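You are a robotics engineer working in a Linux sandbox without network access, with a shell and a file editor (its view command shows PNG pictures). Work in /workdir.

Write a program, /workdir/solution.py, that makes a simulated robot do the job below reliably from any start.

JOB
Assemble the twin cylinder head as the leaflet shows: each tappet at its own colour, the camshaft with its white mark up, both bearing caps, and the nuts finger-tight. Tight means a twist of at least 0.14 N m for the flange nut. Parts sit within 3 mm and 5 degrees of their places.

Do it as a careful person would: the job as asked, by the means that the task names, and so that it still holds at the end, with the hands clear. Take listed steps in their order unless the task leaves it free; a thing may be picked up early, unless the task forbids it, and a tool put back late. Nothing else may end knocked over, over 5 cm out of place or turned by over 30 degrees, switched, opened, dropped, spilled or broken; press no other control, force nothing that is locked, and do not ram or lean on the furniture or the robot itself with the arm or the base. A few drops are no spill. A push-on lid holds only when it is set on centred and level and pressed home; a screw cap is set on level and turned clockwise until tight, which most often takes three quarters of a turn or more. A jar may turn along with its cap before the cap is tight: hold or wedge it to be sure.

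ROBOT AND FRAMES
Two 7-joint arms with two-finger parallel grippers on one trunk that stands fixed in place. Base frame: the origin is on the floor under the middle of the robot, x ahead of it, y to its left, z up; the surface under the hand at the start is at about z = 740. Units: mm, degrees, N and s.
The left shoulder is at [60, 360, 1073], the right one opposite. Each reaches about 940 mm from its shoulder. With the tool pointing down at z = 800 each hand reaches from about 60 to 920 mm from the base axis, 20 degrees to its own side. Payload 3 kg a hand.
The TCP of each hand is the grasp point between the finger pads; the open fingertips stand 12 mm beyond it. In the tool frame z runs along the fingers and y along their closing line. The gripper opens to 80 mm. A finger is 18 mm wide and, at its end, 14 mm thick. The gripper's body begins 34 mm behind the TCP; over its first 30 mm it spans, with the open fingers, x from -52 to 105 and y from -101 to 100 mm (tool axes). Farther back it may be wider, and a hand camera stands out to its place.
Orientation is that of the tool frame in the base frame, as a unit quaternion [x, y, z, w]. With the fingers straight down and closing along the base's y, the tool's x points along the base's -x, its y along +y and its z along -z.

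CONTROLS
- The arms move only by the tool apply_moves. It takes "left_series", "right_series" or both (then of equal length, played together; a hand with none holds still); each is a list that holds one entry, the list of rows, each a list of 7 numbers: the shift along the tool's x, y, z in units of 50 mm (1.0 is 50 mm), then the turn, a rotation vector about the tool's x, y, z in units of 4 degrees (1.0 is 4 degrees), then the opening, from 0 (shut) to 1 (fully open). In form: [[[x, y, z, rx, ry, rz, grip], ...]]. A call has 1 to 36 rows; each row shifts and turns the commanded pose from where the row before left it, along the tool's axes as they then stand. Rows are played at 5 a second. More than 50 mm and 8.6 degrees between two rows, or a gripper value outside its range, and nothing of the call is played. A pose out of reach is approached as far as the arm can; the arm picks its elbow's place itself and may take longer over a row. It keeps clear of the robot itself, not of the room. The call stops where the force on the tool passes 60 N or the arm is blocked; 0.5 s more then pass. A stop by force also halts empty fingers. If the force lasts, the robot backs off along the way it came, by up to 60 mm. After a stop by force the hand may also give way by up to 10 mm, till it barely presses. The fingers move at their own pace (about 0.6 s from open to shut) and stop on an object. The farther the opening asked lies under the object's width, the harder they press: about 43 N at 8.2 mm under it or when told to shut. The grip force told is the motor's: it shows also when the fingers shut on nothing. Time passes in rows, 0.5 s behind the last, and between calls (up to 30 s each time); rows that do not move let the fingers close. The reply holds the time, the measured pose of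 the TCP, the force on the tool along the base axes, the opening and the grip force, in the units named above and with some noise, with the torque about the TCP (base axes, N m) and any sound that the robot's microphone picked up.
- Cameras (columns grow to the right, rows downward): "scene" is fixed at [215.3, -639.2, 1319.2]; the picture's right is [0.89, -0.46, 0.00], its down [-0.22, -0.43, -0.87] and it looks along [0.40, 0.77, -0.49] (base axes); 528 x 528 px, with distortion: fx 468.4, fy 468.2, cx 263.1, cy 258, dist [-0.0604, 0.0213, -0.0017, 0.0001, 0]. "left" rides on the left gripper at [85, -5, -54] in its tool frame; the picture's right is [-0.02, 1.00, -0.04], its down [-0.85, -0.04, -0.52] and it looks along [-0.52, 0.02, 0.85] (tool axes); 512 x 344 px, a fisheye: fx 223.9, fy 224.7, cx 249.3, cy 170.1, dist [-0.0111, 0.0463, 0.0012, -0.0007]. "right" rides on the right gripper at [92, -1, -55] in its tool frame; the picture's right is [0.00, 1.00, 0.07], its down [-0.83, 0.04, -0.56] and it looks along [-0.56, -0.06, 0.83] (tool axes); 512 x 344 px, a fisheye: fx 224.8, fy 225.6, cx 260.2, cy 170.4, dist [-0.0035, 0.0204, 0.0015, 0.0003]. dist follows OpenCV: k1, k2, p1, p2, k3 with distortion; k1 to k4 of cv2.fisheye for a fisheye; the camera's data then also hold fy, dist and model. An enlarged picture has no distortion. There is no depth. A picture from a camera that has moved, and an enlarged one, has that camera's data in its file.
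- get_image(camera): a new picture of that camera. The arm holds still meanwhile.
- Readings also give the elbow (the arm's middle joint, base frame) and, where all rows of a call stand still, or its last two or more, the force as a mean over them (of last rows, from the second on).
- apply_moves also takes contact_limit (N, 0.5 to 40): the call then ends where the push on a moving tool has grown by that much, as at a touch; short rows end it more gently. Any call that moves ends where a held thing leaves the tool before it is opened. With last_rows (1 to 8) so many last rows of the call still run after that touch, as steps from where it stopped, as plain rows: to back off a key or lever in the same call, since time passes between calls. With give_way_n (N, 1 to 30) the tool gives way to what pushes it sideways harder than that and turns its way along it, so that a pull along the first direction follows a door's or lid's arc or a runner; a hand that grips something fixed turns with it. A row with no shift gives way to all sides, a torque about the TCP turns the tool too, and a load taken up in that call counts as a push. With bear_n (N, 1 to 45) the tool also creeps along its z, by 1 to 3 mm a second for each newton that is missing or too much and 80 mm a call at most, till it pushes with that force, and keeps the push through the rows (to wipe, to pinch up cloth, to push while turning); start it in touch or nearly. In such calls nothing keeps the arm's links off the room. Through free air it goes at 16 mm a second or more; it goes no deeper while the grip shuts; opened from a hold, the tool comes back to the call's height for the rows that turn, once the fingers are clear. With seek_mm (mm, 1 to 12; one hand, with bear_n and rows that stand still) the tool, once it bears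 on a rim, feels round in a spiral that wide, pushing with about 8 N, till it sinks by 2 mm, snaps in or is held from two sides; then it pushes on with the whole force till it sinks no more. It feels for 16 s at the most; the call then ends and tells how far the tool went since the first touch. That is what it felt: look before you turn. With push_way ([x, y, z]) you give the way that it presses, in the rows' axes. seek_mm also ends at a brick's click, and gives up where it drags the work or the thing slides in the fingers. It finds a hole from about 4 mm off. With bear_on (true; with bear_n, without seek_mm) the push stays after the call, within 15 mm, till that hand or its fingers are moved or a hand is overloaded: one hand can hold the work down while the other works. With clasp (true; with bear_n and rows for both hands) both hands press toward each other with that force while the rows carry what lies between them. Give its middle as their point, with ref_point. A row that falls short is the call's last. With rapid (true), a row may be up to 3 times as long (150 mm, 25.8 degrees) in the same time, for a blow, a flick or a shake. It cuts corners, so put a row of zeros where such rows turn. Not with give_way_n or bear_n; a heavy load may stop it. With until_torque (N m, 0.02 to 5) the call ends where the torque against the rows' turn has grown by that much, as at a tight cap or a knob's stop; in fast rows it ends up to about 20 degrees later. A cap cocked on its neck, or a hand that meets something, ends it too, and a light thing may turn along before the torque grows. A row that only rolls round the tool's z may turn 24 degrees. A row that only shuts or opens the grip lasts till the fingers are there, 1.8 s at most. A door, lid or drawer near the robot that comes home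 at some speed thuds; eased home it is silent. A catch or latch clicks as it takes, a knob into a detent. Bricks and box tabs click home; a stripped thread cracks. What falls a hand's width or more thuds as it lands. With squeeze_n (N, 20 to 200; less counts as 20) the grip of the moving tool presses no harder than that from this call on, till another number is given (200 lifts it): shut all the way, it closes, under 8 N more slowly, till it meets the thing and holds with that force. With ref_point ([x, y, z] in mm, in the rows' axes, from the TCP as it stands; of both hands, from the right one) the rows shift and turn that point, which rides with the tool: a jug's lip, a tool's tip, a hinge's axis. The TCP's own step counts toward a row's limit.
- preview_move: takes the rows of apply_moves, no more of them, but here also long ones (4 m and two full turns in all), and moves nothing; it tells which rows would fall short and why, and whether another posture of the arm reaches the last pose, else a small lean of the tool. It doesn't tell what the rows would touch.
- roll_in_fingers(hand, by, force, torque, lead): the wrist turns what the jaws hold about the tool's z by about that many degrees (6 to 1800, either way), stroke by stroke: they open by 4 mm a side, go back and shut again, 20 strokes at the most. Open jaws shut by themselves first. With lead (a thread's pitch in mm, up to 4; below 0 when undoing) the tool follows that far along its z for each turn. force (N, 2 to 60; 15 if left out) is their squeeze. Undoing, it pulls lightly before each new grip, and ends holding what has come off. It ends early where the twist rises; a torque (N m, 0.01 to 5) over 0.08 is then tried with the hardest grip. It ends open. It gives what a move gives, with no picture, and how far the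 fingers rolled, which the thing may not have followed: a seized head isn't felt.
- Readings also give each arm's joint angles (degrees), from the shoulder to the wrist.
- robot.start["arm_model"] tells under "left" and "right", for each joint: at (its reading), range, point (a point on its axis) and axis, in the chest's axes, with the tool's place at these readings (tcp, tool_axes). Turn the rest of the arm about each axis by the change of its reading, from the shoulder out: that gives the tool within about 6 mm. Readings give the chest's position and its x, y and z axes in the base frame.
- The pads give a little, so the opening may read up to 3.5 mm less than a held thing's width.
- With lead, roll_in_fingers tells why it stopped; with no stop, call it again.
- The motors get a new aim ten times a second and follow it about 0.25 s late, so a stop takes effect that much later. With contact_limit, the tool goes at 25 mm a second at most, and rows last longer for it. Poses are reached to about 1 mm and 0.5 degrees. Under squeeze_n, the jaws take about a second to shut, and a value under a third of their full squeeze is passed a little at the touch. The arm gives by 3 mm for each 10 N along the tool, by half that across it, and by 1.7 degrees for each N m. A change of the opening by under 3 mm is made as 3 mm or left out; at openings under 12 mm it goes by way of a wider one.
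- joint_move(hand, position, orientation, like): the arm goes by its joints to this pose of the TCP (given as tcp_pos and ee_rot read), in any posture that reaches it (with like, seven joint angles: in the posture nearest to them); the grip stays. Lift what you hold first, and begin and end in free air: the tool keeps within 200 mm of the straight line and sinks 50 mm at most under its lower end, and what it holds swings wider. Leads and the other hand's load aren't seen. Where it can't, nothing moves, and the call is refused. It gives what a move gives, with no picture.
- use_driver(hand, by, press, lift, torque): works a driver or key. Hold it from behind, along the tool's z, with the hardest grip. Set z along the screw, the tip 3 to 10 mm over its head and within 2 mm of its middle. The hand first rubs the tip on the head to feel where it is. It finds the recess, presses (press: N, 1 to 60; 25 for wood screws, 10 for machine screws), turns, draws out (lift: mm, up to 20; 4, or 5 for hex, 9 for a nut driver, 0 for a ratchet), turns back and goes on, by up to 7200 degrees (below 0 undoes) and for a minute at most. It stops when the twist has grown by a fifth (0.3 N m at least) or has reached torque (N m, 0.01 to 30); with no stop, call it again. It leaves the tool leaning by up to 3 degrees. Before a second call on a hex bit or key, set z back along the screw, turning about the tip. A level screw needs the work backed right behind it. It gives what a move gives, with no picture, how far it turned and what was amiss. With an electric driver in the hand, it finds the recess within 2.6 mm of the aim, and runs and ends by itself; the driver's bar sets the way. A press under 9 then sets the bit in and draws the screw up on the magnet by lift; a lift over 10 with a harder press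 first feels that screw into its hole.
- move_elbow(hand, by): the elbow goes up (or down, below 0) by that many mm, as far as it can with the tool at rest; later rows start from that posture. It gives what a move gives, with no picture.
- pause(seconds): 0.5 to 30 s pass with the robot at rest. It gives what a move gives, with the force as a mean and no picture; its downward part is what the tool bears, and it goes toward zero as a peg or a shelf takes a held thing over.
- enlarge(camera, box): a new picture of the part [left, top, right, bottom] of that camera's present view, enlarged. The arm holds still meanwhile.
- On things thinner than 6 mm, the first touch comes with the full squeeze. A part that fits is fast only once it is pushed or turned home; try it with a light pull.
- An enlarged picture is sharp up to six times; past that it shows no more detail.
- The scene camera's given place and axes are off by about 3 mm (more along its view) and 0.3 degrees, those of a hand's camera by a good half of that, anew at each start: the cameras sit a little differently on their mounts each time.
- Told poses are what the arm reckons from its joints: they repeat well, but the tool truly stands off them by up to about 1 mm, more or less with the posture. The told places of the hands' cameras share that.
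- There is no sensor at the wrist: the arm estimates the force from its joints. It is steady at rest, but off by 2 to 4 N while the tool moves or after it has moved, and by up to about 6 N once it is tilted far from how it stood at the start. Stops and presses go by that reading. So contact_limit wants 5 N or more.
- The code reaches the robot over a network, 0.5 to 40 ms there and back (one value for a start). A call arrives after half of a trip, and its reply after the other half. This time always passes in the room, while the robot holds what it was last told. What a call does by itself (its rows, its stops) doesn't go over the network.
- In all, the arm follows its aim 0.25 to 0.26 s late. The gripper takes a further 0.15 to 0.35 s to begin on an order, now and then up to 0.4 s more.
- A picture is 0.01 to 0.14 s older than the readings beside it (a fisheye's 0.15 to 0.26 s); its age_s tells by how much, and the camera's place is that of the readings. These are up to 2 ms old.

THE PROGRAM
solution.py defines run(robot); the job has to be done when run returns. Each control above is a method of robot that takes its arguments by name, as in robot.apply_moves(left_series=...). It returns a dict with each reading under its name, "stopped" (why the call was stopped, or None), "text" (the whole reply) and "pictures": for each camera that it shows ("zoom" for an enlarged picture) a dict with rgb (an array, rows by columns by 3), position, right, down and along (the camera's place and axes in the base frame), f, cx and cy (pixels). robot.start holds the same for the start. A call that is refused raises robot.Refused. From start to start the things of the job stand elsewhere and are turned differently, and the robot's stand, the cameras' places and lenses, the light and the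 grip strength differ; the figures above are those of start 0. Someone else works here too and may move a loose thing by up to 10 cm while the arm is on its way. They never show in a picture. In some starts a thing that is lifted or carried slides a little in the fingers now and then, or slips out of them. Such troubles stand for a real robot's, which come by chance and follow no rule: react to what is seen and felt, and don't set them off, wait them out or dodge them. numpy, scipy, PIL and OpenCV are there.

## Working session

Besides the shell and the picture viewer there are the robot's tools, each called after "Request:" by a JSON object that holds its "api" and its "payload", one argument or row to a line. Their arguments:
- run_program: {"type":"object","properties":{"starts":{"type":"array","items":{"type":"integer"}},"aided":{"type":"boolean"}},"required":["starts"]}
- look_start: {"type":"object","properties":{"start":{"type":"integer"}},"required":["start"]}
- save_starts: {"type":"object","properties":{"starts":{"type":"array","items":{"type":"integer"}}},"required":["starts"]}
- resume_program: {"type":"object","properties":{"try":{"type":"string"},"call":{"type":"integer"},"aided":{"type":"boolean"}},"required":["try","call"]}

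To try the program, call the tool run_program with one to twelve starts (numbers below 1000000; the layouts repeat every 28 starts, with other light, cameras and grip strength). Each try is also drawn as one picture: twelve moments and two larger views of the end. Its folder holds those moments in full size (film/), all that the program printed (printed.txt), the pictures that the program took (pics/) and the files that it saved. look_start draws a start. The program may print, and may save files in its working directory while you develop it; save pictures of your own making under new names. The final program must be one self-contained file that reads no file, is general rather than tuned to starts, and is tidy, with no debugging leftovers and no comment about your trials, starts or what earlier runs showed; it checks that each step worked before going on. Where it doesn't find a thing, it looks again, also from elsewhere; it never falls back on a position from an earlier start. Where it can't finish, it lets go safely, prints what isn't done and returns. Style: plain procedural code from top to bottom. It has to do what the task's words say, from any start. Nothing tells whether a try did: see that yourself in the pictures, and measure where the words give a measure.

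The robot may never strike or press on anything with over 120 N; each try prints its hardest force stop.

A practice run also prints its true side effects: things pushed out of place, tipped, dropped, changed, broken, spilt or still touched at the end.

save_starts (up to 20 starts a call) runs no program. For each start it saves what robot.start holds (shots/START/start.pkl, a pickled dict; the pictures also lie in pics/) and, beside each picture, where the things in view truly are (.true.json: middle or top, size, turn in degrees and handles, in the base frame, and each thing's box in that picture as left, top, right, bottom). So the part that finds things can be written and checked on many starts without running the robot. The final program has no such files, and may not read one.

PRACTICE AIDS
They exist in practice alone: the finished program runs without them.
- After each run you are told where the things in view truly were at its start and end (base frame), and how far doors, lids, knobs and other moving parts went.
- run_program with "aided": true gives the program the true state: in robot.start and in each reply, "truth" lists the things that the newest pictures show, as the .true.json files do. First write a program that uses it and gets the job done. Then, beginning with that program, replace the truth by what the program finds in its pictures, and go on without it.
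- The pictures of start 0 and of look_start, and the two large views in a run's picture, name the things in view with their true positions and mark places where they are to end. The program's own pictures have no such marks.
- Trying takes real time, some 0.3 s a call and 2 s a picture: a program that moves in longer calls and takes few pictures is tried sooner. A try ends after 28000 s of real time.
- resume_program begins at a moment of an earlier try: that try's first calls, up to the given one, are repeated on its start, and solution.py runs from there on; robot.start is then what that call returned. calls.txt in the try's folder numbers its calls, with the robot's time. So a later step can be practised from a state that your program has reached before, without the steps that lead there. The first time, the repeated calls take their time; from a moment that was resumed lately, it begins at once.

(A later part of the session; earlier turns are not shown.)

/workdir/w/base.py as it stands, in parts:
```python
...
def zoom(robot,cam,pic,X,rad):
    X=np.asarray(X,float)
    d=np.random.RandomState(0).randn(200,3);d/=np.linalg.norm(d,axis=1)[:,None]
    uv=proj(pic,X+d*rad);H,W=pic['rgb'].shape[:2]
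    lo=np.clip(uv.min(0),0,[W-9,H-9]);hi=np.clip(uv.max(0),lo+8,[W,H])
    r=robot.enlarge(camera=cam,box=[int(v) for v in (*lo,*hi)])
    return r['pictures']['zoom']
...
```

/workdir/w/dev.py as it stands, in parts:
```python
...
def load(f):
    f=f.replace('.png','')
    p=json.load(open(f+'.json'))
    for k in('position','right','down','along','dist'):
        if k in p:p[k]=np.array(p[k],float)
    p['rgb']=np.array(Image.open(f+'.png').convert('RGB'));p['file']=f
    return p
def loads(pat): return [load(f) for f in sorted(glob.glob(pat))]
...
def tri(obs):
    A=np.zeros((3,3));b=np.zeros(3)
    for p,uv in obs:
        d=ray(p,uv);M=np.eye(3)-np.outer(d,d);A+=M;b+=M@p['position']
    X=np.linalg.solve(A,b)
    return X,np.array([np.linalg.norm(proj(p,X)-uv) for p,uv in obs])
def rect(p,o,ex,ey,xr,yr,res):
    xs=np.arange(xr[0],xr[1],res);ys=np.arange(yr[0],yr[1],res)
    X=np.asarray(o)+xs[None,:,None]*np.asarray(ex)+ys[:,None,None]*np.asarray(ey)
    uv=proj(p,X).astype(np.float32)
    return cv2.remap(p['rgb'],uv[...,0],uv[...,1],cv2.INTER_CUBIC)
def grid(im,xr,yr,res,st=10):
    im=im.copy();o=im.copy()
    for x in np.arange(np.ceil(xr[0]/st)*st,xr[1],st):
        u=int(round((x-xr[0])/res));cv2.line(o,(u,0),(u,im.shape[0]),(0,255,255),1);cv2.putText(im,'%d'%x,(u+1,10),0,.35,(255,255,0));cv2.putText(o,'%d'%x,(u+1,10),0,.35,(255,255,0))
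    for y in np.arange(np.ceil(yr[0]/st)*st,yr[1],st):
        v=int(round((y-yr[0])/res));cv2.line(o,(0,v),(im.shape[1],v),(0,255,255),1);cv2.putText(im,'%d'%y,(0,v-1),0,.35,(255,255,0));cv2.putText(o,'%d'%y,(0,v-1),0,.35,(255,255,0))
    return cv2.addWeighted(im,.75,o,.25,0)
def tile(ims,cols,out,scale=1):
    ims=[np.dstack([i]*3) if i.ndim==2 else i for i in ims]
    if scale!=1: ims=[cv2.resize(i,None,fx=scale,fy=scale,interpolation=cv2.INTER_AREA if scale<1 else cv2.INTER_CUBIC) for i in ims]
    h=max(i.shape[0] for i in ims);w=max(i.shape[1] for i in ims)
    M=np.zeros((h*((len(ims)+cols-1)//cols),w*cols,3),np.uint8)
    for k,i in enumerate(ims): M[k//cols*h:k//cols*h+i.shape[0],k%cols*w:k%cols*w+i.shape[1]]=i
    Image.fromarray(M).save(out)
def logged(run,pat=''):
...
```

View /workdir/w/m.png

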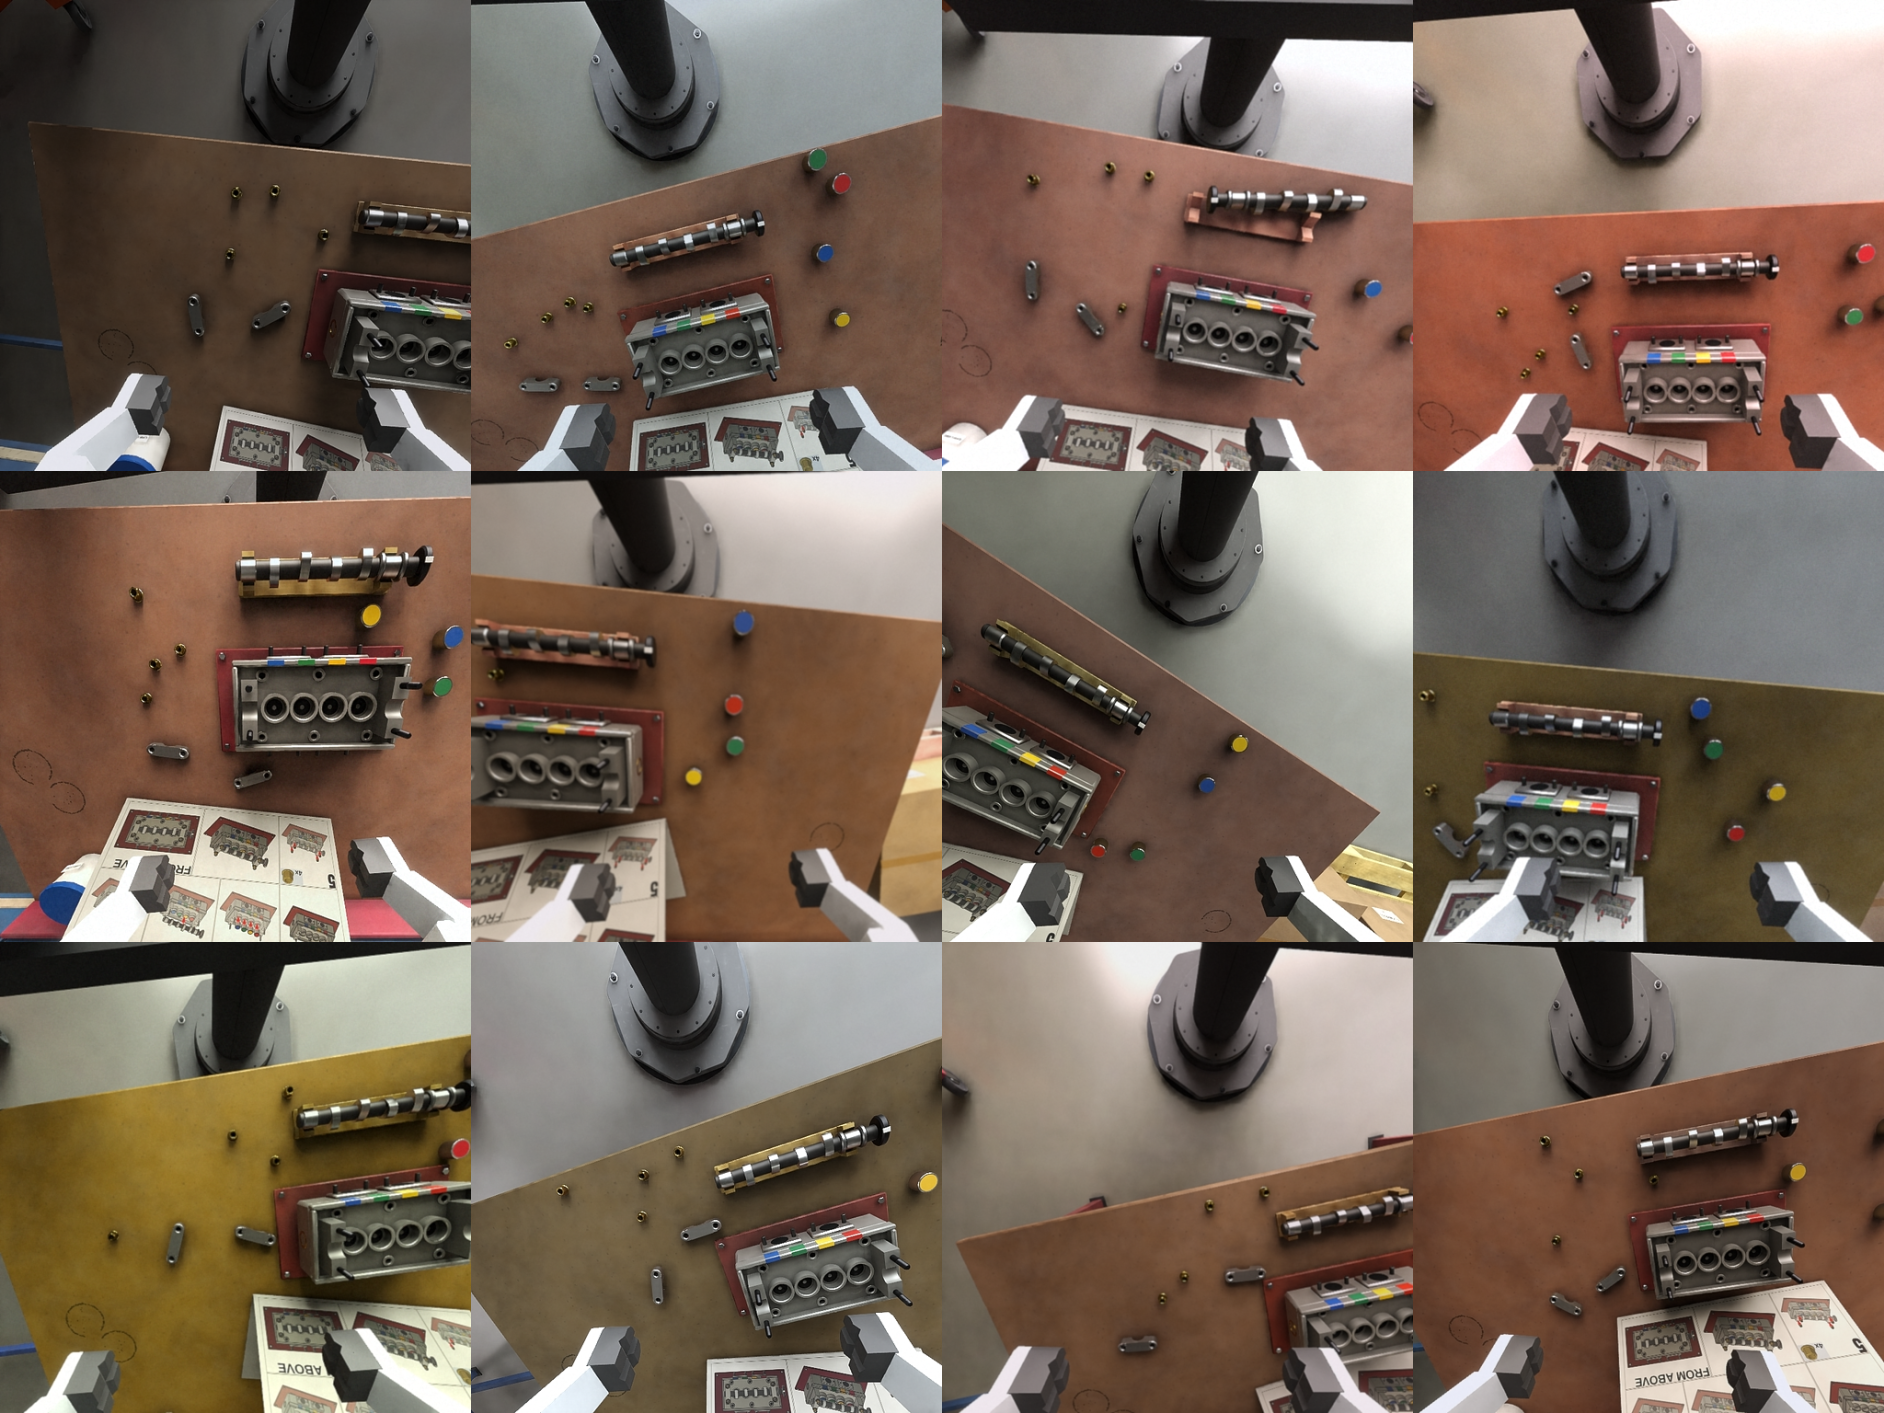

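View /workdir/w/m2.png

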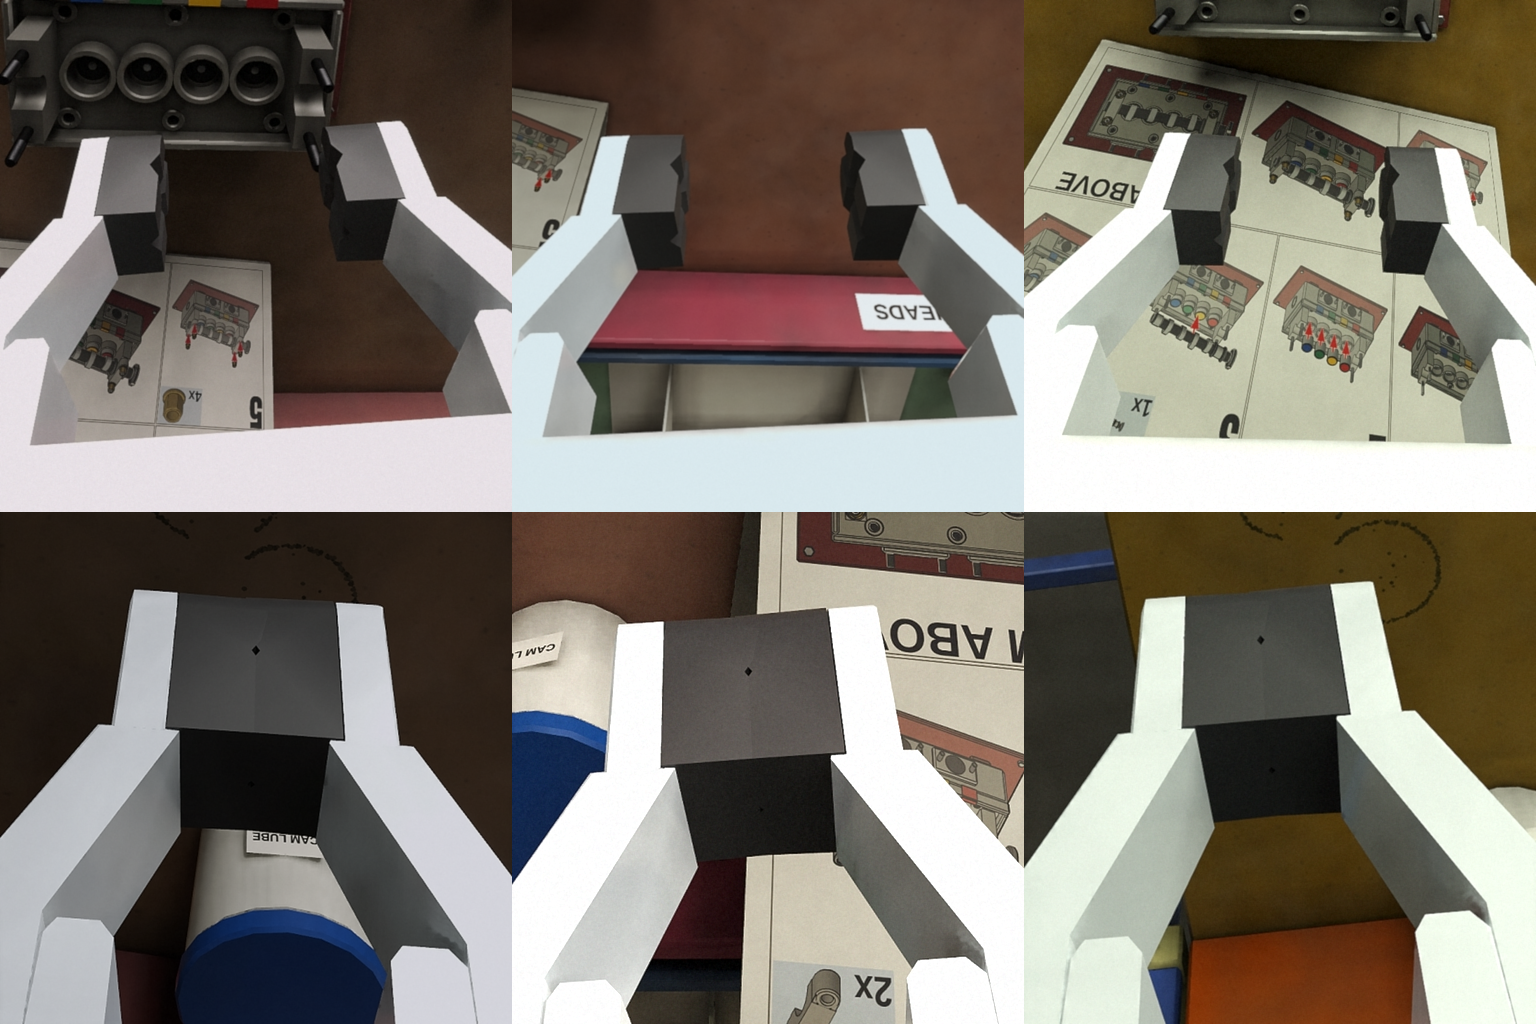

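```bash
cd /workdir; cat > w/t4.py <<'E'
from dev import *
ims=[]
acc=[];acc2=[]
xr,yr=(-20,20),(-16,16)
for s in range(12):
    for p in logged(f'runs/011_start{s}','fingers0'):
        R=Rot.from_quat(p['q']).as_matrix()
        acc.append(rect(p,p['p']+R[:,0]*9,R[:,1],R[:,2],xr,yr,.08).astype(float))
ims.append(grid(np.median(acc,0).astype(np.uint8),xr,yr,.08,4))
ims.append(grid(acc[1].astype(np.uint8),xr,yr,.08,4))
P=loads('runs/007_start1/pics/*zoom.png')
def o(*pts):
    r=[]
    for u,v in pts:
        k=int(u//475)+4*int(v//475);r.append((P[k],(np.array([u%475,v%475])+.5)/.9-.5))
    return tri(r)
X,e=o((231,779),(699,773),(1180,721),(1660,768));print(X,e)
ex,ey=np.eye(3)[:2];r=(-12,12)
ims.append(grid(rect(P[6],X,ex,ey,r,r,.06),r,r,.06,2))
A,e=o((102,1180),(699,1085),(1041,1162),(1608,1261));B,e2=o((355,1210),(711,1273),(1247,1258),(1733,1100));print(A,B,e,e2,np.linalg.norm(A-B))
a=(B-A)/np.linalg.norm(A-B);b=np.cross([0,0,1],a);r=(-14,16);r2=(-12,12)
ims.append(grid(rect(P[9],A,a,b,r,r2,.06),r,r2,.06,2))
p=logged('runs/011_start1','hover red')[0];r=(-20,20)
ims.append(grid(rect(p,[436,366,758.5],ex,ey,(-25,25),r,.1),(-25,25),r,.1,5))
# side of finger from scene cam
R=Rot.from_euler('z',77,degrees=True).as_matrix()@np.diag([-1,1,-1]);xr,yr=(0,62),(-36,14)
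ims.append(grid(rect(P[3],np.array([450,-400,950])+R[:,0]*9,R[:,1],R[:,2],xr,yr,.125),xr,yr,.125,5))
R=Rot.from_euler('z',-13,degrees=True).as_matrix()@np.diag([-1,1,-1]);xr,yr=(-70,130),(-140,20)
ims.append(grid(rect(P[0],np.array([450,-400,950]),R[:,0],R[:,2],xr,yr,.4),xr,yr,.4,20))
C=np.array([512,112,765.]);ax=np.array([np.cos(np.radians(-79.2)),np.sin(np.radians(-79.2)),0]);ay=np.cross([0,0,1],ax);az=np.array([0,0,1.])
for x in(66.5,26.5):
    xr,yr=(-30,30),(-30,18)
    ims.append(grid(rect(P[21],C+ax*(x+12.5),ay,-az,xr,yr,.12),xr,yr,.12,5))
tile(ims,3,'w/m.png')
E
python3 w/t4.py
```

```text
[ 687.65 -241.94  746.1 ] [1.43 1.71 4.78 4.51]
[ 780.99 -237.47  749.42] [ 786.15 -181.53  748.97] [2.81 1.29 3.92 2.75] [1.04 1.31 3.04 2.77] 56.181431201330234
```

View /workdir/w/m.png

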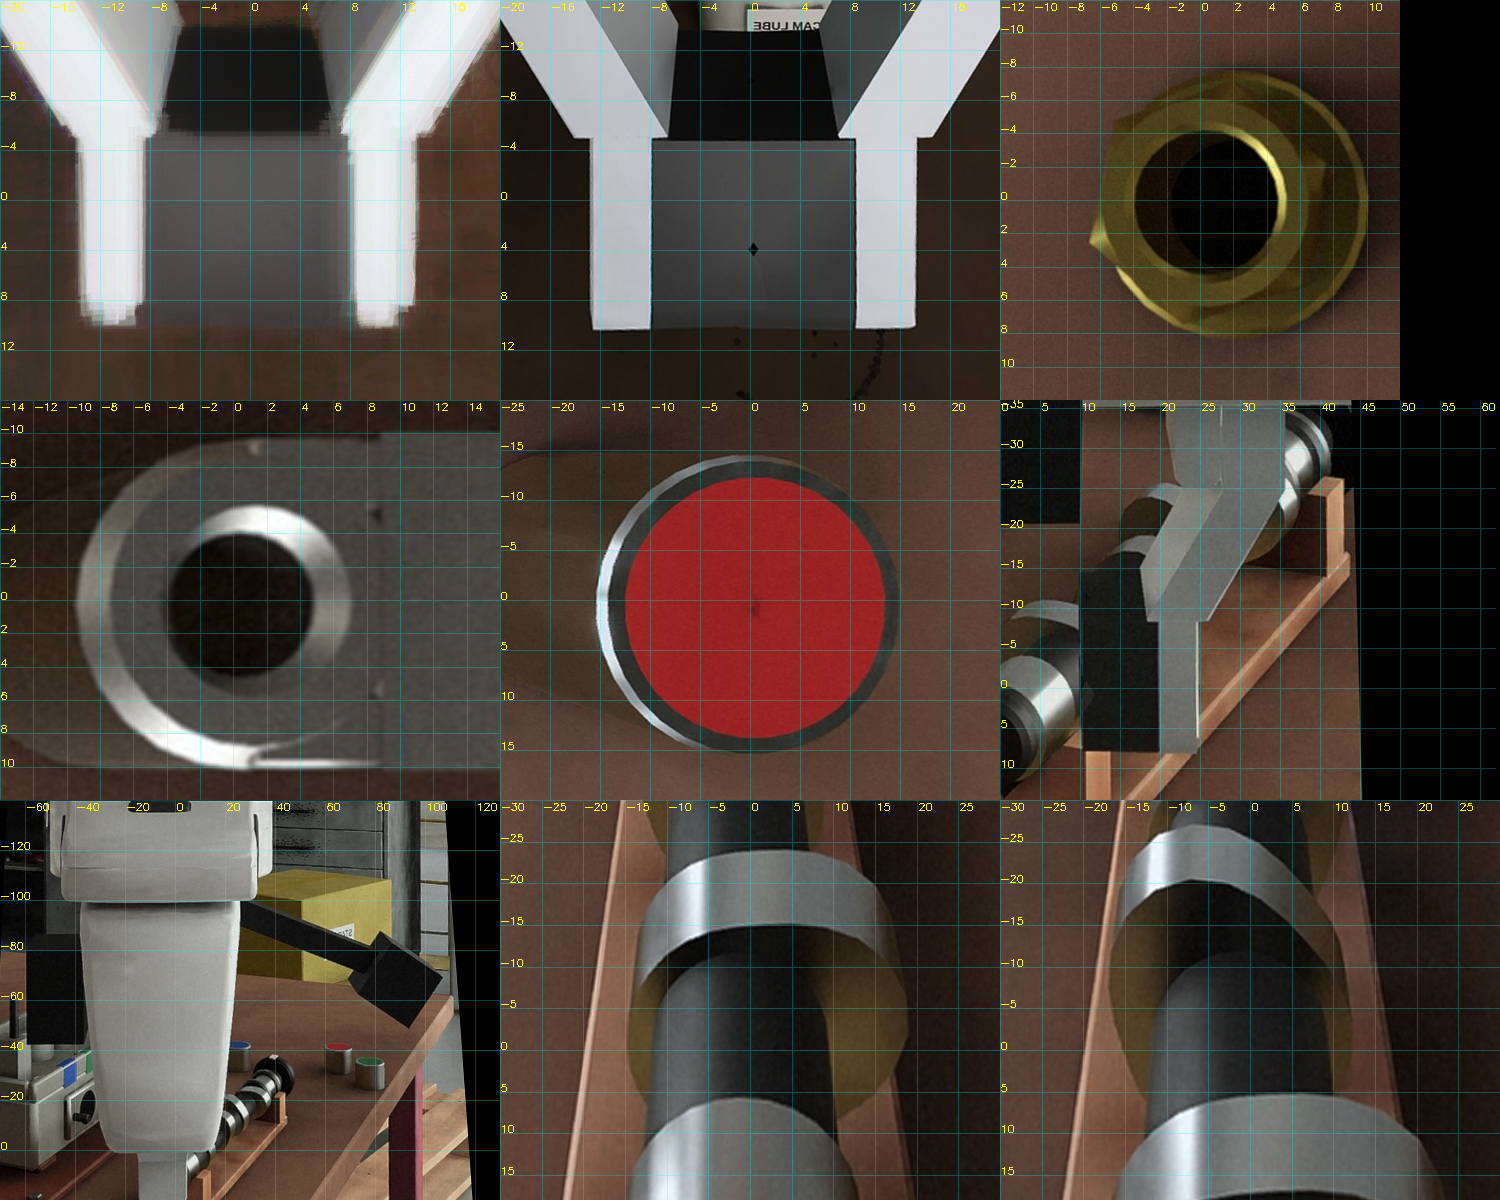

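```bash
cd /workdir; mkdir -p src; cat > src/a_geometry.py <<'E'
"""Assemble the twin cylinder head: tappets, camshaft, bearing caps, nuts.

Things are found by laying the edges of small solid models over the pictures of
the hand cameras. Lengths are in mm, angles in degrees, poses are 4 x 4 matrices.
"""
import itertools

import cv2
import numpy as np
from scipy import ndimage
from scipy.spatial import ConvexHull
from scipy.spatial.transform import Rotation

# ---------------------------------------------------------------- geometry

UP = np.array([0.0, 0.0, 1.0])


def unit(v):
    return v / (np.linalg.norm(v, axis=-1, keepdims=True) + 1e-12)


def wrap(angle, period=360):
    return (angle + period / 2) % period - period / 2


def frame(position=(0, 0, 0), yaw=0, pitch=0, roll=0):
    pose = np.eye(4)
    pose[:3, :3] = Rotation.from_euler("ZYX", [yaw, pitch, roll], degrees=True).as_matrix()
    pose[:3, 3] = position
    return pose


def apply(pose, points):
    return np.asarray(points, float) @ pose[:3, :3].T + pose[:3, 3]


def inverse(pose):
    return np.linalg.inv(pose)


def shifted(pose, by):
    pose = pose.copy()
    pose[:3, 3] += by
    return pose


def heading(pose):
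    return np.degrees(np.arctan2(pose[1, 0], pose[0, 0]))


def angle_between(a, b):
    return np.degrees(np.arccos(np.clip(unit(a) @ unit(b), -1, 1)))


def turn_between(a, b):
    return np.degrees(np.arccos(np.clip((np.sum(a[:3, :3] * b[:3, :3]) - 1) / 2, -1, 1)))


def distance(a, b):
    return np.linalg.norm(a[:3, 3] - b[:3, 3])


E
cat > src/b_models.py <<'E'
# ---------------------------------------------------------------- models
# Sizes are nominal; the scale of the whole set is measured on the head.
# The head's frame lies on the table: x runs from the red to the blue bore,
# y away from the colour patches.

COLOURS = ("red", "yellow", "green", "blue")
BORE_X = (-60, -20, 20, 60)
SADDLE_X, STUD_Y = 95, 28
FLOOR_Z, RIM_Z, BORE_Z, SADDLE_Z, STUD_Z = 77.5, 90, 92, 117.5, 151
TAPPET_HEIGHT, CAP_HEIGHT, NUT_HEIGHT = 26, 18, 14


def ring(radius, z, x=0, y=0, count=32, phase=0):
    a = np.radians(phase + np.arange(count) * 360 / count)
    return np.c_[x + radius * np.cos(a), y + radius * np.sin(a), np.full(count, z)]


def lathe(profile, x=0, y=0, count=32):
    return np.vstack([ring(radius, z, x, y, count) for radius, z in profile])


def block(xs, ys, zs):
    return np.array(list(itertools.product(xs, ys, zs)), float)


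def line_samples(a, b, step, normals, crisp, darker=(0, 0, 0), sunk=0):
    """Rows of: point, tangent, two face normals, way to the darker side, crisp, sunk."""
    a, b = np.array(a, float), np.array(b, float)
    count = max(1, round(np.linalg.norm(b - a) / step))
    return [np.r_[a + (b - a) * (i + 0.5) / count, unit(b - a), normals[0], normals[1],
                  darker, crisp, sunk] for i in range(count)]


def marking(corners, normal, step, dark=0, sunk=0, closed=True):
    """An outline on a face; dark is 1 if its inside is darker and -1 if it is lighter."""
    corners = np.array(corners, float)
    rows = []
    for a, b in zip(corners, np.roll(corners, -1, 0)[:None if closed else -1]):
        inward = corners.mean(0) - (a + b) / 2
        rows += line_samples(a, b, step, (normal, normal), 1, dark * unit(inward), sunk)
    return rows


def build(clouds, step, markings=(), plain=()):
    """A model of convex solids; the plain ones only hide things and give no edges."""
    rows, solids = list(markings), []
    for index, cloud in enumerate(list(clouds) + list(plain)):
        hull = ConvexHull(cloud)
        solids.append({"planes": np.unique(hull.equations.round(4), axis=0),
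                       "corners": cloud[hull.vertices]})
        if index >= len(clouds):
            continue
        for face, others in enumerate(hull.neighbors):
            for k, other in enumerate(others):
                normals = hull.equations[[face, other], :3]
                a, b = cloud[np.delete(hull.simplices[face], k)]
                bend = normals[0] @ normals[1]
                if face < other and bend < 0.9995:
                    rows += line_samples(a, b, step, normals, bend < 0.85)
    return {"solids": solids, "edges": np.array(rows),
            "corners": np.vstack([solid["corners"] for solid in solids])}


def scaled(model, scale):
    edges = model["edges"].copy()
    edges[:, :3] *= scale
    solids = [{"planes": solid["planes"] * [1, 1, 1, scale], "corners": solid["corners"] * scale}
              for solid in model["solids"]]
    return {"solids": solids, "edges": edges, "corners": model["corners"] * scale}


def tappet_model():
    top = TAPPET_HEIGHT / 2
    body = lathe([(13.8, -top), (15, 1.2 - top), (15, top - 0.6), (14.4, top)])
    return build([body], 3, marking(ring(13, top + 0.1), UP, 3))


def nut_model():
    top = NUT_HEIGHT / 2
    hexagon = np.vstack([lathe([(7.5, 1.5 - top), (7.5, top - 1)], count=6), ring(6.3, top, count=24)])
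    flange = lathe([(8.75, -top), (8.75, 1 - top), (8, 1.6 - top)], count=24)
    holes = (marking(ring(4.25, top - 0.6, count=24), UP, 2, 1, 0.6)
             + marking(ring(4.25, 0.6 - top, count=24), -UP, 2, 1, 0.6))
    return build([hexagon, flange], 2, holes)


def cap_model():
    top = CAP_HEIGHT / 2
    profile = [(10, -top), (10, top - 1.4), (8.6, top)]
    bosses = [lathe(profile, y=y, count=24) for y in (-STUD_Y, STUD_Y)]
    marks = []
    for y, side in itertools.product((-STUD_Y, STUD_Y), (-1, 1)):
        marks += marking(ring(4.5, side * (top - 1.5), y=y, count=20), side * UP, 3, 1, 1.5)
    a = np.radians(np.arange(0, 181, 15))
    for side in (-1, 1):
        across = np.array([side, 0.0, 0.0])
        arch = np.c_[np.full(len(a), side * 10), 12.3 * np.cos(a), 12.3 * np.sin(a) - top]
        marks += marking(arch, across, 3, closed=False)
        marks += line_samples((side * 10, -STUD_Y, top), (side * 10, STUD_Y, top), 3, (across, UP), 1)
        marks += line_samples((-10, side * 12.3, -top), (10, side * 12.3, -top), 3, (-UP, -UP), 1)
        for end in (-1, 1):
            marks += line_samples((side * 10, end * 12.3, -top), (side * 10, end * STUD_Y, -top),
                                  3, (across, -UP), 1)
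    return build(bosses, 3, marks, [block((-10, 10), (-STUD_Y, STUD_Y), (-top, top))])


def camshaft_model():
    """x runs along the shaft, away from the disc; the white mark is up."""
    profiles = [[(10.5, -129), (10.5, 110.5), (9, 112)],
                [(19, -138), (21, -136), (21, -131), (19, -129)]]
    profiles += [[(12, x - 10), (12, x + 10)] for x in (-SADDLE_X, SADDLE_X)]
    profiles += [[(13, x - 3), (15.5, x - 1.7), (15.5, x + 1.7), (13, x + 3)]
                 for x in (-SADDLE_X - 14.5, -SADDLE_X + 14.5)]
    clouds = [lathe(profile, count=24)[:, [2, 0, 1]] for profile in profiles]
    lobe = lathe([(1, -6.3), (1, 6.3)], count=24)[:, [2, 0, 1]] * [1, 14, 17.2] + [0, 0, 3.8]
    clouds += [apply(frame((x, 0, 0), roll=roll), lobe) for x, roll in zip(BORE_X, (75, -25, 25, -75))]
    mark = [(-138, -3, 21.6), (-129, -3, 21.6), (-129, 3, 21.6), (-138, 3, 21.6)]
    return build(clouds, 4, marking(mark, UP, 1.5, -1))


def rest_model():
    """The camshaft's wooden rest."""
    clouds = [block((-106, 106), (-22, 22), (0, 6))]
    for x, side in itertools.product((-SADDLE_X, SADDLE_X), (-1, 1)):
        section = [(0, 6), (22, 6), (22, 33), (16, 33), (0, 16)]
        clouds.append(np.array([(x + dx, side * y, z) for dx in (-8, 8) for y, z in section], float))
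    return build(clouds, 5)


def head_model():
    marks, clouds = [], []
    plain = [block((-124, 124), (-82, 82), (0, 8)), block((-110, 110), (-60, 60), (8, FLOOR_Z)),
             block((-72, 72), (-80, 80), (50, 58))]
    for side in (-1, 1):
        plain += [block((-113, 113), (side * 55, side * 63), (FLOOR_Z, RIM_Z)),
                  block((side * 106, side * 113), (-63, 63), (FLOOR_Z, RIM_Z))]
    for x in BORE_X:
        plain.append(lathe([(19.5, FLOOR_Z), (19.5, BORE_Z)], x, count=16))
        marks += marking(ring(19.5, BORE_Z, x), UP, 5, -1)
        marks += marking([(x - 11, -61, RIM_Z), (x - 11, -54.5, RIM_Z), (x + 11, -54.5, RIM_Z),
                          (x + 11, -61, RIM_Z)], UP, 2.5, closed=False)
    for x, y in itertools.product((-77, 0, 77), (-42.5, 42.5)):
        marks += marking(ring(4.2, FLOOR_Z + 1, x, y, 20), UP, 3, 1)
    for x, side in itertools.product((-SADDLE_X, SADDLE_X), (-1, 1)):
        clouds += [block((x - 10, x + 10), (side * 12, side * 38), (FLOOR_Z, SADDLE_Z)),
                   lathe([(4, SADDLE_Z), (4, STUD_Z - 2), (2.5, STUD_Z)], x, side * STUD_Y, 16)]
        plain.append(block((x - 10, x + 10), (0, side * 13), (FLOOR_Z, SADDLE_Z - 12)))
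    return build(clouds, 4, marks, plain)


def finger_model(gap):
    """Both fingers and the palm in the tool's frame, with the edges of the black pads."""
    front, back = np.array([1.0, 0, 0]), np.array([0, 0, -1.0])
    marks, plain = [], [block((-24, 24), (-101, 101), (-100, -34))]
    for side in (-1, 1):
        y = side * (gap / 2 + np.array([0, 7, 8.3, 14, 17, 25]))
        plain += [block((-9, 9), y[[0, 3]], (-5, 12)),
                  np.vstack([block((-9, 9), y[[1, 3]], (-5,)), block((-10, 10), y[[4, 5]], (-21,))]),
                  block((-10, 10), y[[3, 5]], (-34, -21))]
        marks += line_samples((9, y[2], -4), (9, y[2], 8), 0.7, (front, front), 1, (0, -side, 0))
        marks += line_samples((8, y[1], -5), (-7, y[1], -5), 1.5, (back, back), 1, (0, -side, 0), 0.3)
        marks += line_samples((9, y[0] + side, -5), (9, y[1] - side, -5), 0.4, (front, front), 1, back)
    return build([], 1, marks, plain)


E
cat > src/c_vision.py <<'E'
# ---------------------------------------------------------------- pictures and edges


def make_view(picture):
    view = {key: picture[key] for key in ("rgb", "f", "cx", "cy")}
    view["fy"] = picture.get("fy", picture["f"])
    view["fisheye"] = picture["dist"] if picture.get("model") == "fisheye" else None
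    view["pose"] = np.eye(4)
    view["pose"][:3] = np.transpose([picture[key] for key in ("right", "down", "along", "position")])
    rgb = np.asarray(picture["rgb"], np.float32)
    view["log"] = np.log(rgb + 0.25 * float(np.median(rgb)) + 6)
    view["screens"] = []
    return view


def project(view, points):
    p = (np.asarray(points, float) - view["pose"][:3, 3]) @ view["pose"][:3, :3]
    if view["fisheye"] is None:
        factor = 1 / np.maximum(p[..., 2], 1.0)
    else:
        radius = np.hypot(p[..., 0], p[..., 1]) + 1e-9
        theta = np.arctan2(radius, p[..., 2])
        factor = theta * np.polyval(np.r_[view["fisheye"][::-1], 1], np.minimum(theta, 1.6) ** 2) / radius
    return np.stack([view["cx"] + view["f"] * factor * p[..., 0],
                     view["cy"] + view["fy"] * factor * p[..., 1]], -1)


def in_picture(view, points, border=2):
    pixels = project(view, points)
    size = np.array(view["rgb"].shape[1::-1])
    return ((pixels >= border) & (pixels <= size - 1 - border)).all(-1)


def sample(view, points, image=None):
    """The picture's log colours at points of the room."""
    pixels = project(view, points).astype(np.float32)
    grid = pixels.reshape(pixels.shape[0], -1, 2)
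    values = cv2.remap(view["log"] if image is None else image, grid, None, cv2.INTER_LINEAR,
                       borderMode=cv2.BORDER_REPLICATE)
    return values.reshape(pixels.shape[:-1] + (-1,))


def pixel_size(view, point):
    """How many mm a pixel spans at this point."""
    across = unit(np.cross(point - view["pose"][:3, 3], view["pose"][:3, 1]))
    return 1 / np.linalg.norm(project(view, point + across) - project(view, point))


def hidden(model, points, eye, margin=0.0):
    """Which points the model hides from the eye, all in the model's frame."""
    result = np.zeros(len(points), bool)
    rays = unit(eye - points)
    for solid in model["solids"]:
        normals, offsets = solid["planes"][:, :3], solid["planes"][:, 3]
        rate = rays @ normals.T + 1e-9
        cross = -(points @ normals.T + offsets - margin) / rate
        enter = np.where(rate < 0, cross, 0).max(1)
        leave = np.where(rate > 0, cross, 1e9).min(1)
        result |= (np.maximum(enter, 0) < leave) & (enter < np.linalg.norm(eye - points, axis=1))
    return result


def in_sight(view, points):
    """Which points are in the picture and not behind the fingers or a known thing."""
    seen = in_picture(view, points)
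    for model, pose in view["screens"]:
        back = inverse(pose)
        seen[seen] = ~hidden(model, apply(back, points[seen]), apply(back, view["pose"][:3, 3]))
    return seen


def visible_edges(model, pose, view, screened=True):
    """Points on the edges that the view shows, their tangents, normals and polarity."""
    eye = view["pose"][:3, 3]
    local_eye = apply(inverse(pose), eye)
    rows = model["edges"]
    sight = unit(local_eye - rows[:, :3])
    first, second = (np.sum(rows[:, k:k + 3] * sight, 1) for k in (6, 9))
    outline = (first > 0) != (second > 0)
    rows = rows[outline | ((rows[:, 15] > 0) & (np.minimum(first, second) > 0.12))]
    lifted = rows[:, :3] + unit(rows[:, 6:9] + rows[:, 9:12]) * (0.15 + rows[:, 16:17])
    keep = ~hidden(model, lifted, local_eye)
    if screened:
        keep[keep] = in_sight(view, apply(pose, lifted[keep]))
    rows = rows[keep]
    points, tangents = apply(pose, rows[:, :3]), unit(rows[:, 3:6] @ pose[:3, :3].T)
    sight = unit(eye - points)
    normals = np.cross(tangents, sight)
    keep = np.linalg.norm(normals, axis=1) > 0.3
    normals = unit(normals)
    polarity = -np.sign(np.sum(rows[:, 12:15] @ pose[:3, :3].T * normals, 1).round(2))
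    return points[keep], np.cross(sight, normals)[keep], normals[keep], polarity[keep]


def edge_peaks(model, pose, view, reach):
    """For each model edge point, the picture's edges across it: offsets and strengths."""
    points, tangents, normals, polarity = visible_edges(model, pose, view)
    if len(points) < 3:
        return None
    pixel = pixel_size(view, points.mean(0))
    step = max(0.8 * pixel, reach / 24)
    half = int(np.ceil(reach / step)) + 3
    across = np.arange(-half, half + 1) * step
    along = np.arange(-2, 3) * step
    patch = sample(view, points[:, None, None] + across[:, None, None] * normals[:, None, None]
                   + along[:, None] * tangents[:, None, None])
    rise = ndimage.gaussian_filter1d(patch.mean(2), 1.2, 1, order=1, mode="nearest")
    slope = np.tensordot(patch, np.arange(-2, 3) / 10, (2, 0))
    askew = np.mean(ndimage.gaussian_filter1d(slope, 1.2, 1) ** 2, 2)
    size = np.sqrt(np.mean(rise ** 2, 2))
    strength = size ** 2 / (size ** 2 + 5 * askew + 0.018 ** 2) * (1 - 0.25 * np.exp(-size / 0.08))
    strength *= rise.mean(2) * polarity[:, None] >= 0
    before, here, after = size[:, :-2], size[:, 1:-1], size[:, 2:]
    strength = strength[:, 1:-1] * ((here > before) & (here >= after))
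    offset = across[1:-1] + step * np.clip(
        0.5 * (after - before) / np.maximum(2 * here - before - after, 1e-6), -1, 1)
    best = np.argsort(-strength, 1)[:, :5]
    return (points, normals, np.take_along_axis(offset, best, 1), np.take_along_axis(strength, best, 1),
            np.full(len(points), max(0.2, 0.7 * pixel)))


def fit(model, pose, views, slack, reaches=(3, 1.5), axes=np.eye(3), pivot=None):
    """Move the model onto the views' edges; gives the pose and how well it lies, 0 to 1.

    slack tells how far the pose may be off: three shifts and three turns along the
    given axes, and the relative scale.
    """
    slack = np.r_[slack[:3], np.radians(slack[3:6]), slack[6] if len(slack) > 6 else 0]
    total, score = np.zeros(7), 0.0
    for reach in reaches:
        found = [peaks for peaks in (edge_peaks(model, pose, view, reach) for view in views) if peaks]
        if not found:
            return pose, 0.0
        points, normals, offsets, strengths, floor = (np.concatenate(column) for column in zip(*found))
        centre = pose[:3, 3] if pivot is None else pivot
        arm = points - centre
        jacobian = np.c_[normals @ axes, np.cross(arm, normals) @ axes, np.sum(arm * normals, 1)] * slack
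        change, index = np.zeros(7), np.arange(len(points))
        for width in reach * np.array([0.7, 0.5, 0.35, 0.25, 0.17, 0.12]):
            width = np.maximum(width, floor)
            miss = offsets - (jacobian @ change)[:, None]
            likely = strengths * np.exp(-0.5 * (miss / width[:, None]) ** 2)
            best = likely.argmax(1)
            weighted = jacobian.T * (0.2 * likely[index, best] / width ** 2)
            change = np.linalg.solve(weighted @ jacobian + np.eye(7), weighted @ offsets[index, best] - total)
        miss = offsets - (jacobian @ change)[:, None]
        likely = strengths * np.exp(-0.5 * (miss / (1.5 * floor[:, None])) ** 2)
        score = likely.max(1).sum() / (len(points) + 5)
        total += change
        change = change * slack
        motion = np.eye(4)
        motion[:3, :3] = Rotation.from_rotvec(axes @ change[3:6]).as_matrix() * (1 + change[6])
        motion[:3, 3] = centre + axes @ change[:3] - motion[:3, :3] @ centre
        pose = motion @ pose
    return pose, score


E
cat >> w/dev.py <<'E'
def src(*names):
    g={}
    for f in sorted(glob.glob('/workdir/src/*.py')):
        exec(compile(open(f).read(),f,'exec'),g)
    return g
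def draw(G,view,items,scale=1):
    im=cv2.resize(np.clip(view['rgb']*(100/max(30,np.median(view['rgb'].max(2))))if np.median(view['rgb'].max(2))<100 else view['rgb'],0,255).astype(np.uint8),None,fx=scale,fy=scale,interpolation=cv2.INTER_CUBIC if scale>=1 else cv2.INTER_AREA)
    for m,T in items:
        P,_,_,pol=G['visible_edges'](m,T,view)
        for (u,v),s in zip((G['project'](view,P)+.5)*scale-.5,pol):
            cv2.circle(im,(int(u*8),int(v*8)),8,(255,0,255) if s else (0,255,0),-1,cv2.LINE_AA,3)
    return im
def tool(p):
    T=np.eye(4);T[:3,:3]=Rot.from_quat(p['q']).as_matrix();T[:3,3]=p['p'];return T
E
cat > w/t5.py <<'E'
from dev import *
import time,pickle
G=src();globals().update(G)
CAL={};A=[]
for s in range(12):
    P=logged(f'runs/011_start{s}')
    for h in('left','right'):
        Q=[p for p in P if p['h']==h]
        Ms=[inverse(tool(p))@make_view(p)['pose'] for p in Q]
        M=np.eye(4);M[:3,:3]=Rot.from_matrix([m[:3,:3] for m in Ms]).mean().as_matrix();M[:3,3]=np.mean([m[:3,3] for m in Ms],0)
        out=[]
        for p in Q:
            if p['tag'].startswith('fingers'):
                v=make_view(p);v['pose']=M
                T,sc=fit(finger_model(p['gap']),np.eye(4),[v],(2,2,2,.05,.05,.05),(5,3,1.5,.8),pivot=M[:3,3])
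                out.append((T,sc,p['gap']))
        print(s,h,M[:3,3].round(1),np.std([m[:3,3] for m in Ms],0),*[(T[:3,3].round(2),round(float(sc),2),g) for T,sc,g in out])
        CAL[s,h]=(M,out[0][0]);A.append(np.r_[out[0][0][:3,3],out[1][0][:3,3]])
A=np.array(A);print(A.mean(0),A.std(0),(A[:,:3]-A[:,3:]).std(0))
pickle.dump(CAL,open('w/cal.pkl','wb'))
E
python3 w/t5.py | sed 's/array//g'
```

```text
0 left [ 84.8  -4.3 -53.8] [0.17 0.16 0.2 ] (([ 4.8 , -0.15, -1.9 ]), 0.91, 30.2) (([1.23, 0.11, 0.48]), 0.9, 0.0)
0 right [ 91.5  -2.3 -55.6] [0.09 0.15 0.1 ] (([ 2.71,  0.1 , -1.52]), 0.92, 30.0) (([-1.02,  0.2 ,  0.79]), 0.92, 0.0)
1 left [ 90.3   1.1 -49.5] [0.16 0.18 0.15] (([ 5.01,  1.04, -4.91]), 0.9, 29.5) (([ 0.35,  1.1 , -2.48]), 0.91, 0.0)
1 right [ 86.8   0.8 -51.7] [0.11 0.2  0.17] (([ 3.04, -0.04, -2.17]), 0.91, 30.2) (([-1.2 , -0.06,  0.38]), 0.91, 0.0)
2 left [ 89.7   5.6 -51.6] [0.14 0.19 0.12] (([ 0.71, -1.13, -0.47]), 0.89, 30.4) (([-2.72, -1.38,  1.56]), 0.89, 0.0)
2 right [ 91.8   0.9 -55.2] [0.14 0.23 0.17] (([ 1.21, -1.7 , -1.6 ]), 0.89, 30.0) (([-2.64, -1.81,  0.75]), 0.91, 0.0)
3 left [ 85.2   3.6 -52.6] [0.17 0.17 0.19] (([ 4.85, -0.33, -3.1 ]), 0.9, 30.1) (([ 0.47, -0.52, -0.34]), 0.9, 0.0)
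3 right [ 87.6  -1.6 -51.9] [0.12 0.14 0.18] (([ 3.97, -2.22, -3.1 ]), 0.9, 29.8) (([-0.36, -2.22, -0.54]), 0.91, 0.0)
4 left [ 82.   -4.1 -50.8] [0.08 0.17 0.2 ] (([ 5.24, -0.25, -3.65]), 0.9, 30.0) (([ 1.04,  0.01, -0.97]), 0.9, 0.0)
4 right [ 92.7   3.7 -54.9] [0.13 0.19 0.12] (([ 3.59, -0.41, -3.51]), 0.89, 30.0) (([-1.07, -0.64, -0.8 ]), 0.91, 0.0)
5 left [ 93.6   5.7 -53.7] [0.1  0.18 0.16] (([1.51, 1.12, 1.37]), 0.9, 29.8) (([-2.67,  0.9 ,  3.93]), 0.88, 0.0)
5 right [ 88.4   3.  -51.3] [0.14 0.19 0.18] (([-0.61, -1.83, -1.82]), 0.89, 30.4) (([-4.54, -2.06,  0.43]), 0.88, 0.0)
6 left [ 83.    3.8 -49.1] [0.11 0.25 0.03] (([ 0.75,  0.31, -1.92]), 0.89, 29.6) (([-2.64,  0.18,  0.04]), 0.9, 0.0)
6 right [ 89.8  -1.1 -51.5] [0.19 0.23 0.14] (([ 2.27, -1.05, -2.06]), 0.89, 29.6) (([-1.39, -1.01,  0.02]), 0.9, 0.0)
7 left [ 92.6  -1.6 -52.4] [0.16 0.14 0.2 ] (([ 1.58,  1.63, -0.27]), 0.91, 29.8) (([-2.36,  1.79,  2.05]), 0.89, 0.0)
7 right [ 84.3  -0.  -50.3] [0.2  0.19 0.2 ] (([ 2.17, -1.11, -0.57]), 0.91, 29.5) (([-1.65, -1.18,  1.81]), 0.91, 0.0)
8 left [ 84.8  -0.3 -49.3] [0.14 0.14 0.21] (([0.08, 0.82, 0.97]), 0.9, 30.4) (([-3.07,  0.9 ,  2.88]), 0.89, 0.0)
8 right [ 84.    2.2 -50.6] [0.15 0.18 0.1 ] (([ 2.93, -0.37, -1.47]), 0.9, 30.0) (([-0.73, -0.5 ,  0.8 ]), 0.92, 0.0)
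9 left [ 87.4   2.6 -53.1] [0.16 0.11 0.15] (([ 4.55,  0.05, -2.7 ]), 0.91, 29.7) (([ 1.01, -0.04, -0.52]), 0.91, 0.0)
9 right [ 88.    4.7 -55.2] [0.13 0.17 0.16] (([ 2.23, -1.2 , -3.15]), 0.91, 30.1) (([-1.4 , -1.48, -0.9 ]), 0.91, 0.0)
10 left [ 92.6   5.7 -51.7] [0.14 0.15 0.17] (([ 3.92,  2.83, -4.26]), 0.91, 29.6) (([-0.28,  2.73, -2.  ]), 0.91, 0.0)
10 right [ 86.9  -3.7 -49.9] [0.1  0.13 0.17] (([ 2.31, -0.2 , -3.2 ]), 0.89, 30.4) (([-1.45, -0.01, -1.07]), 0.92, 0.0)
11 left [ 92.1   1.4 -51.1] [0.11 0.17 0.17] (([ 2.05,  3.63, -2.09]), 0.91, 30.3) (([-1.91,  3.77,  0.11]), 0.91, 0.0)
11 right [ 92.7  -3.8 -53.8] [0.14 0.18 0.17] (([ 2.46, -1.95, -2.  ]), 0.91, 30.3) (([-1.61, -1.84,  0.39]), 0.92, 0.0)
[ 2.64 -0.1  -2.05 -1.28 -0.13  0.28] [1.58 1.4  1.48 1.42 1.45 1.42] [0.38 0.16 0.22]
```

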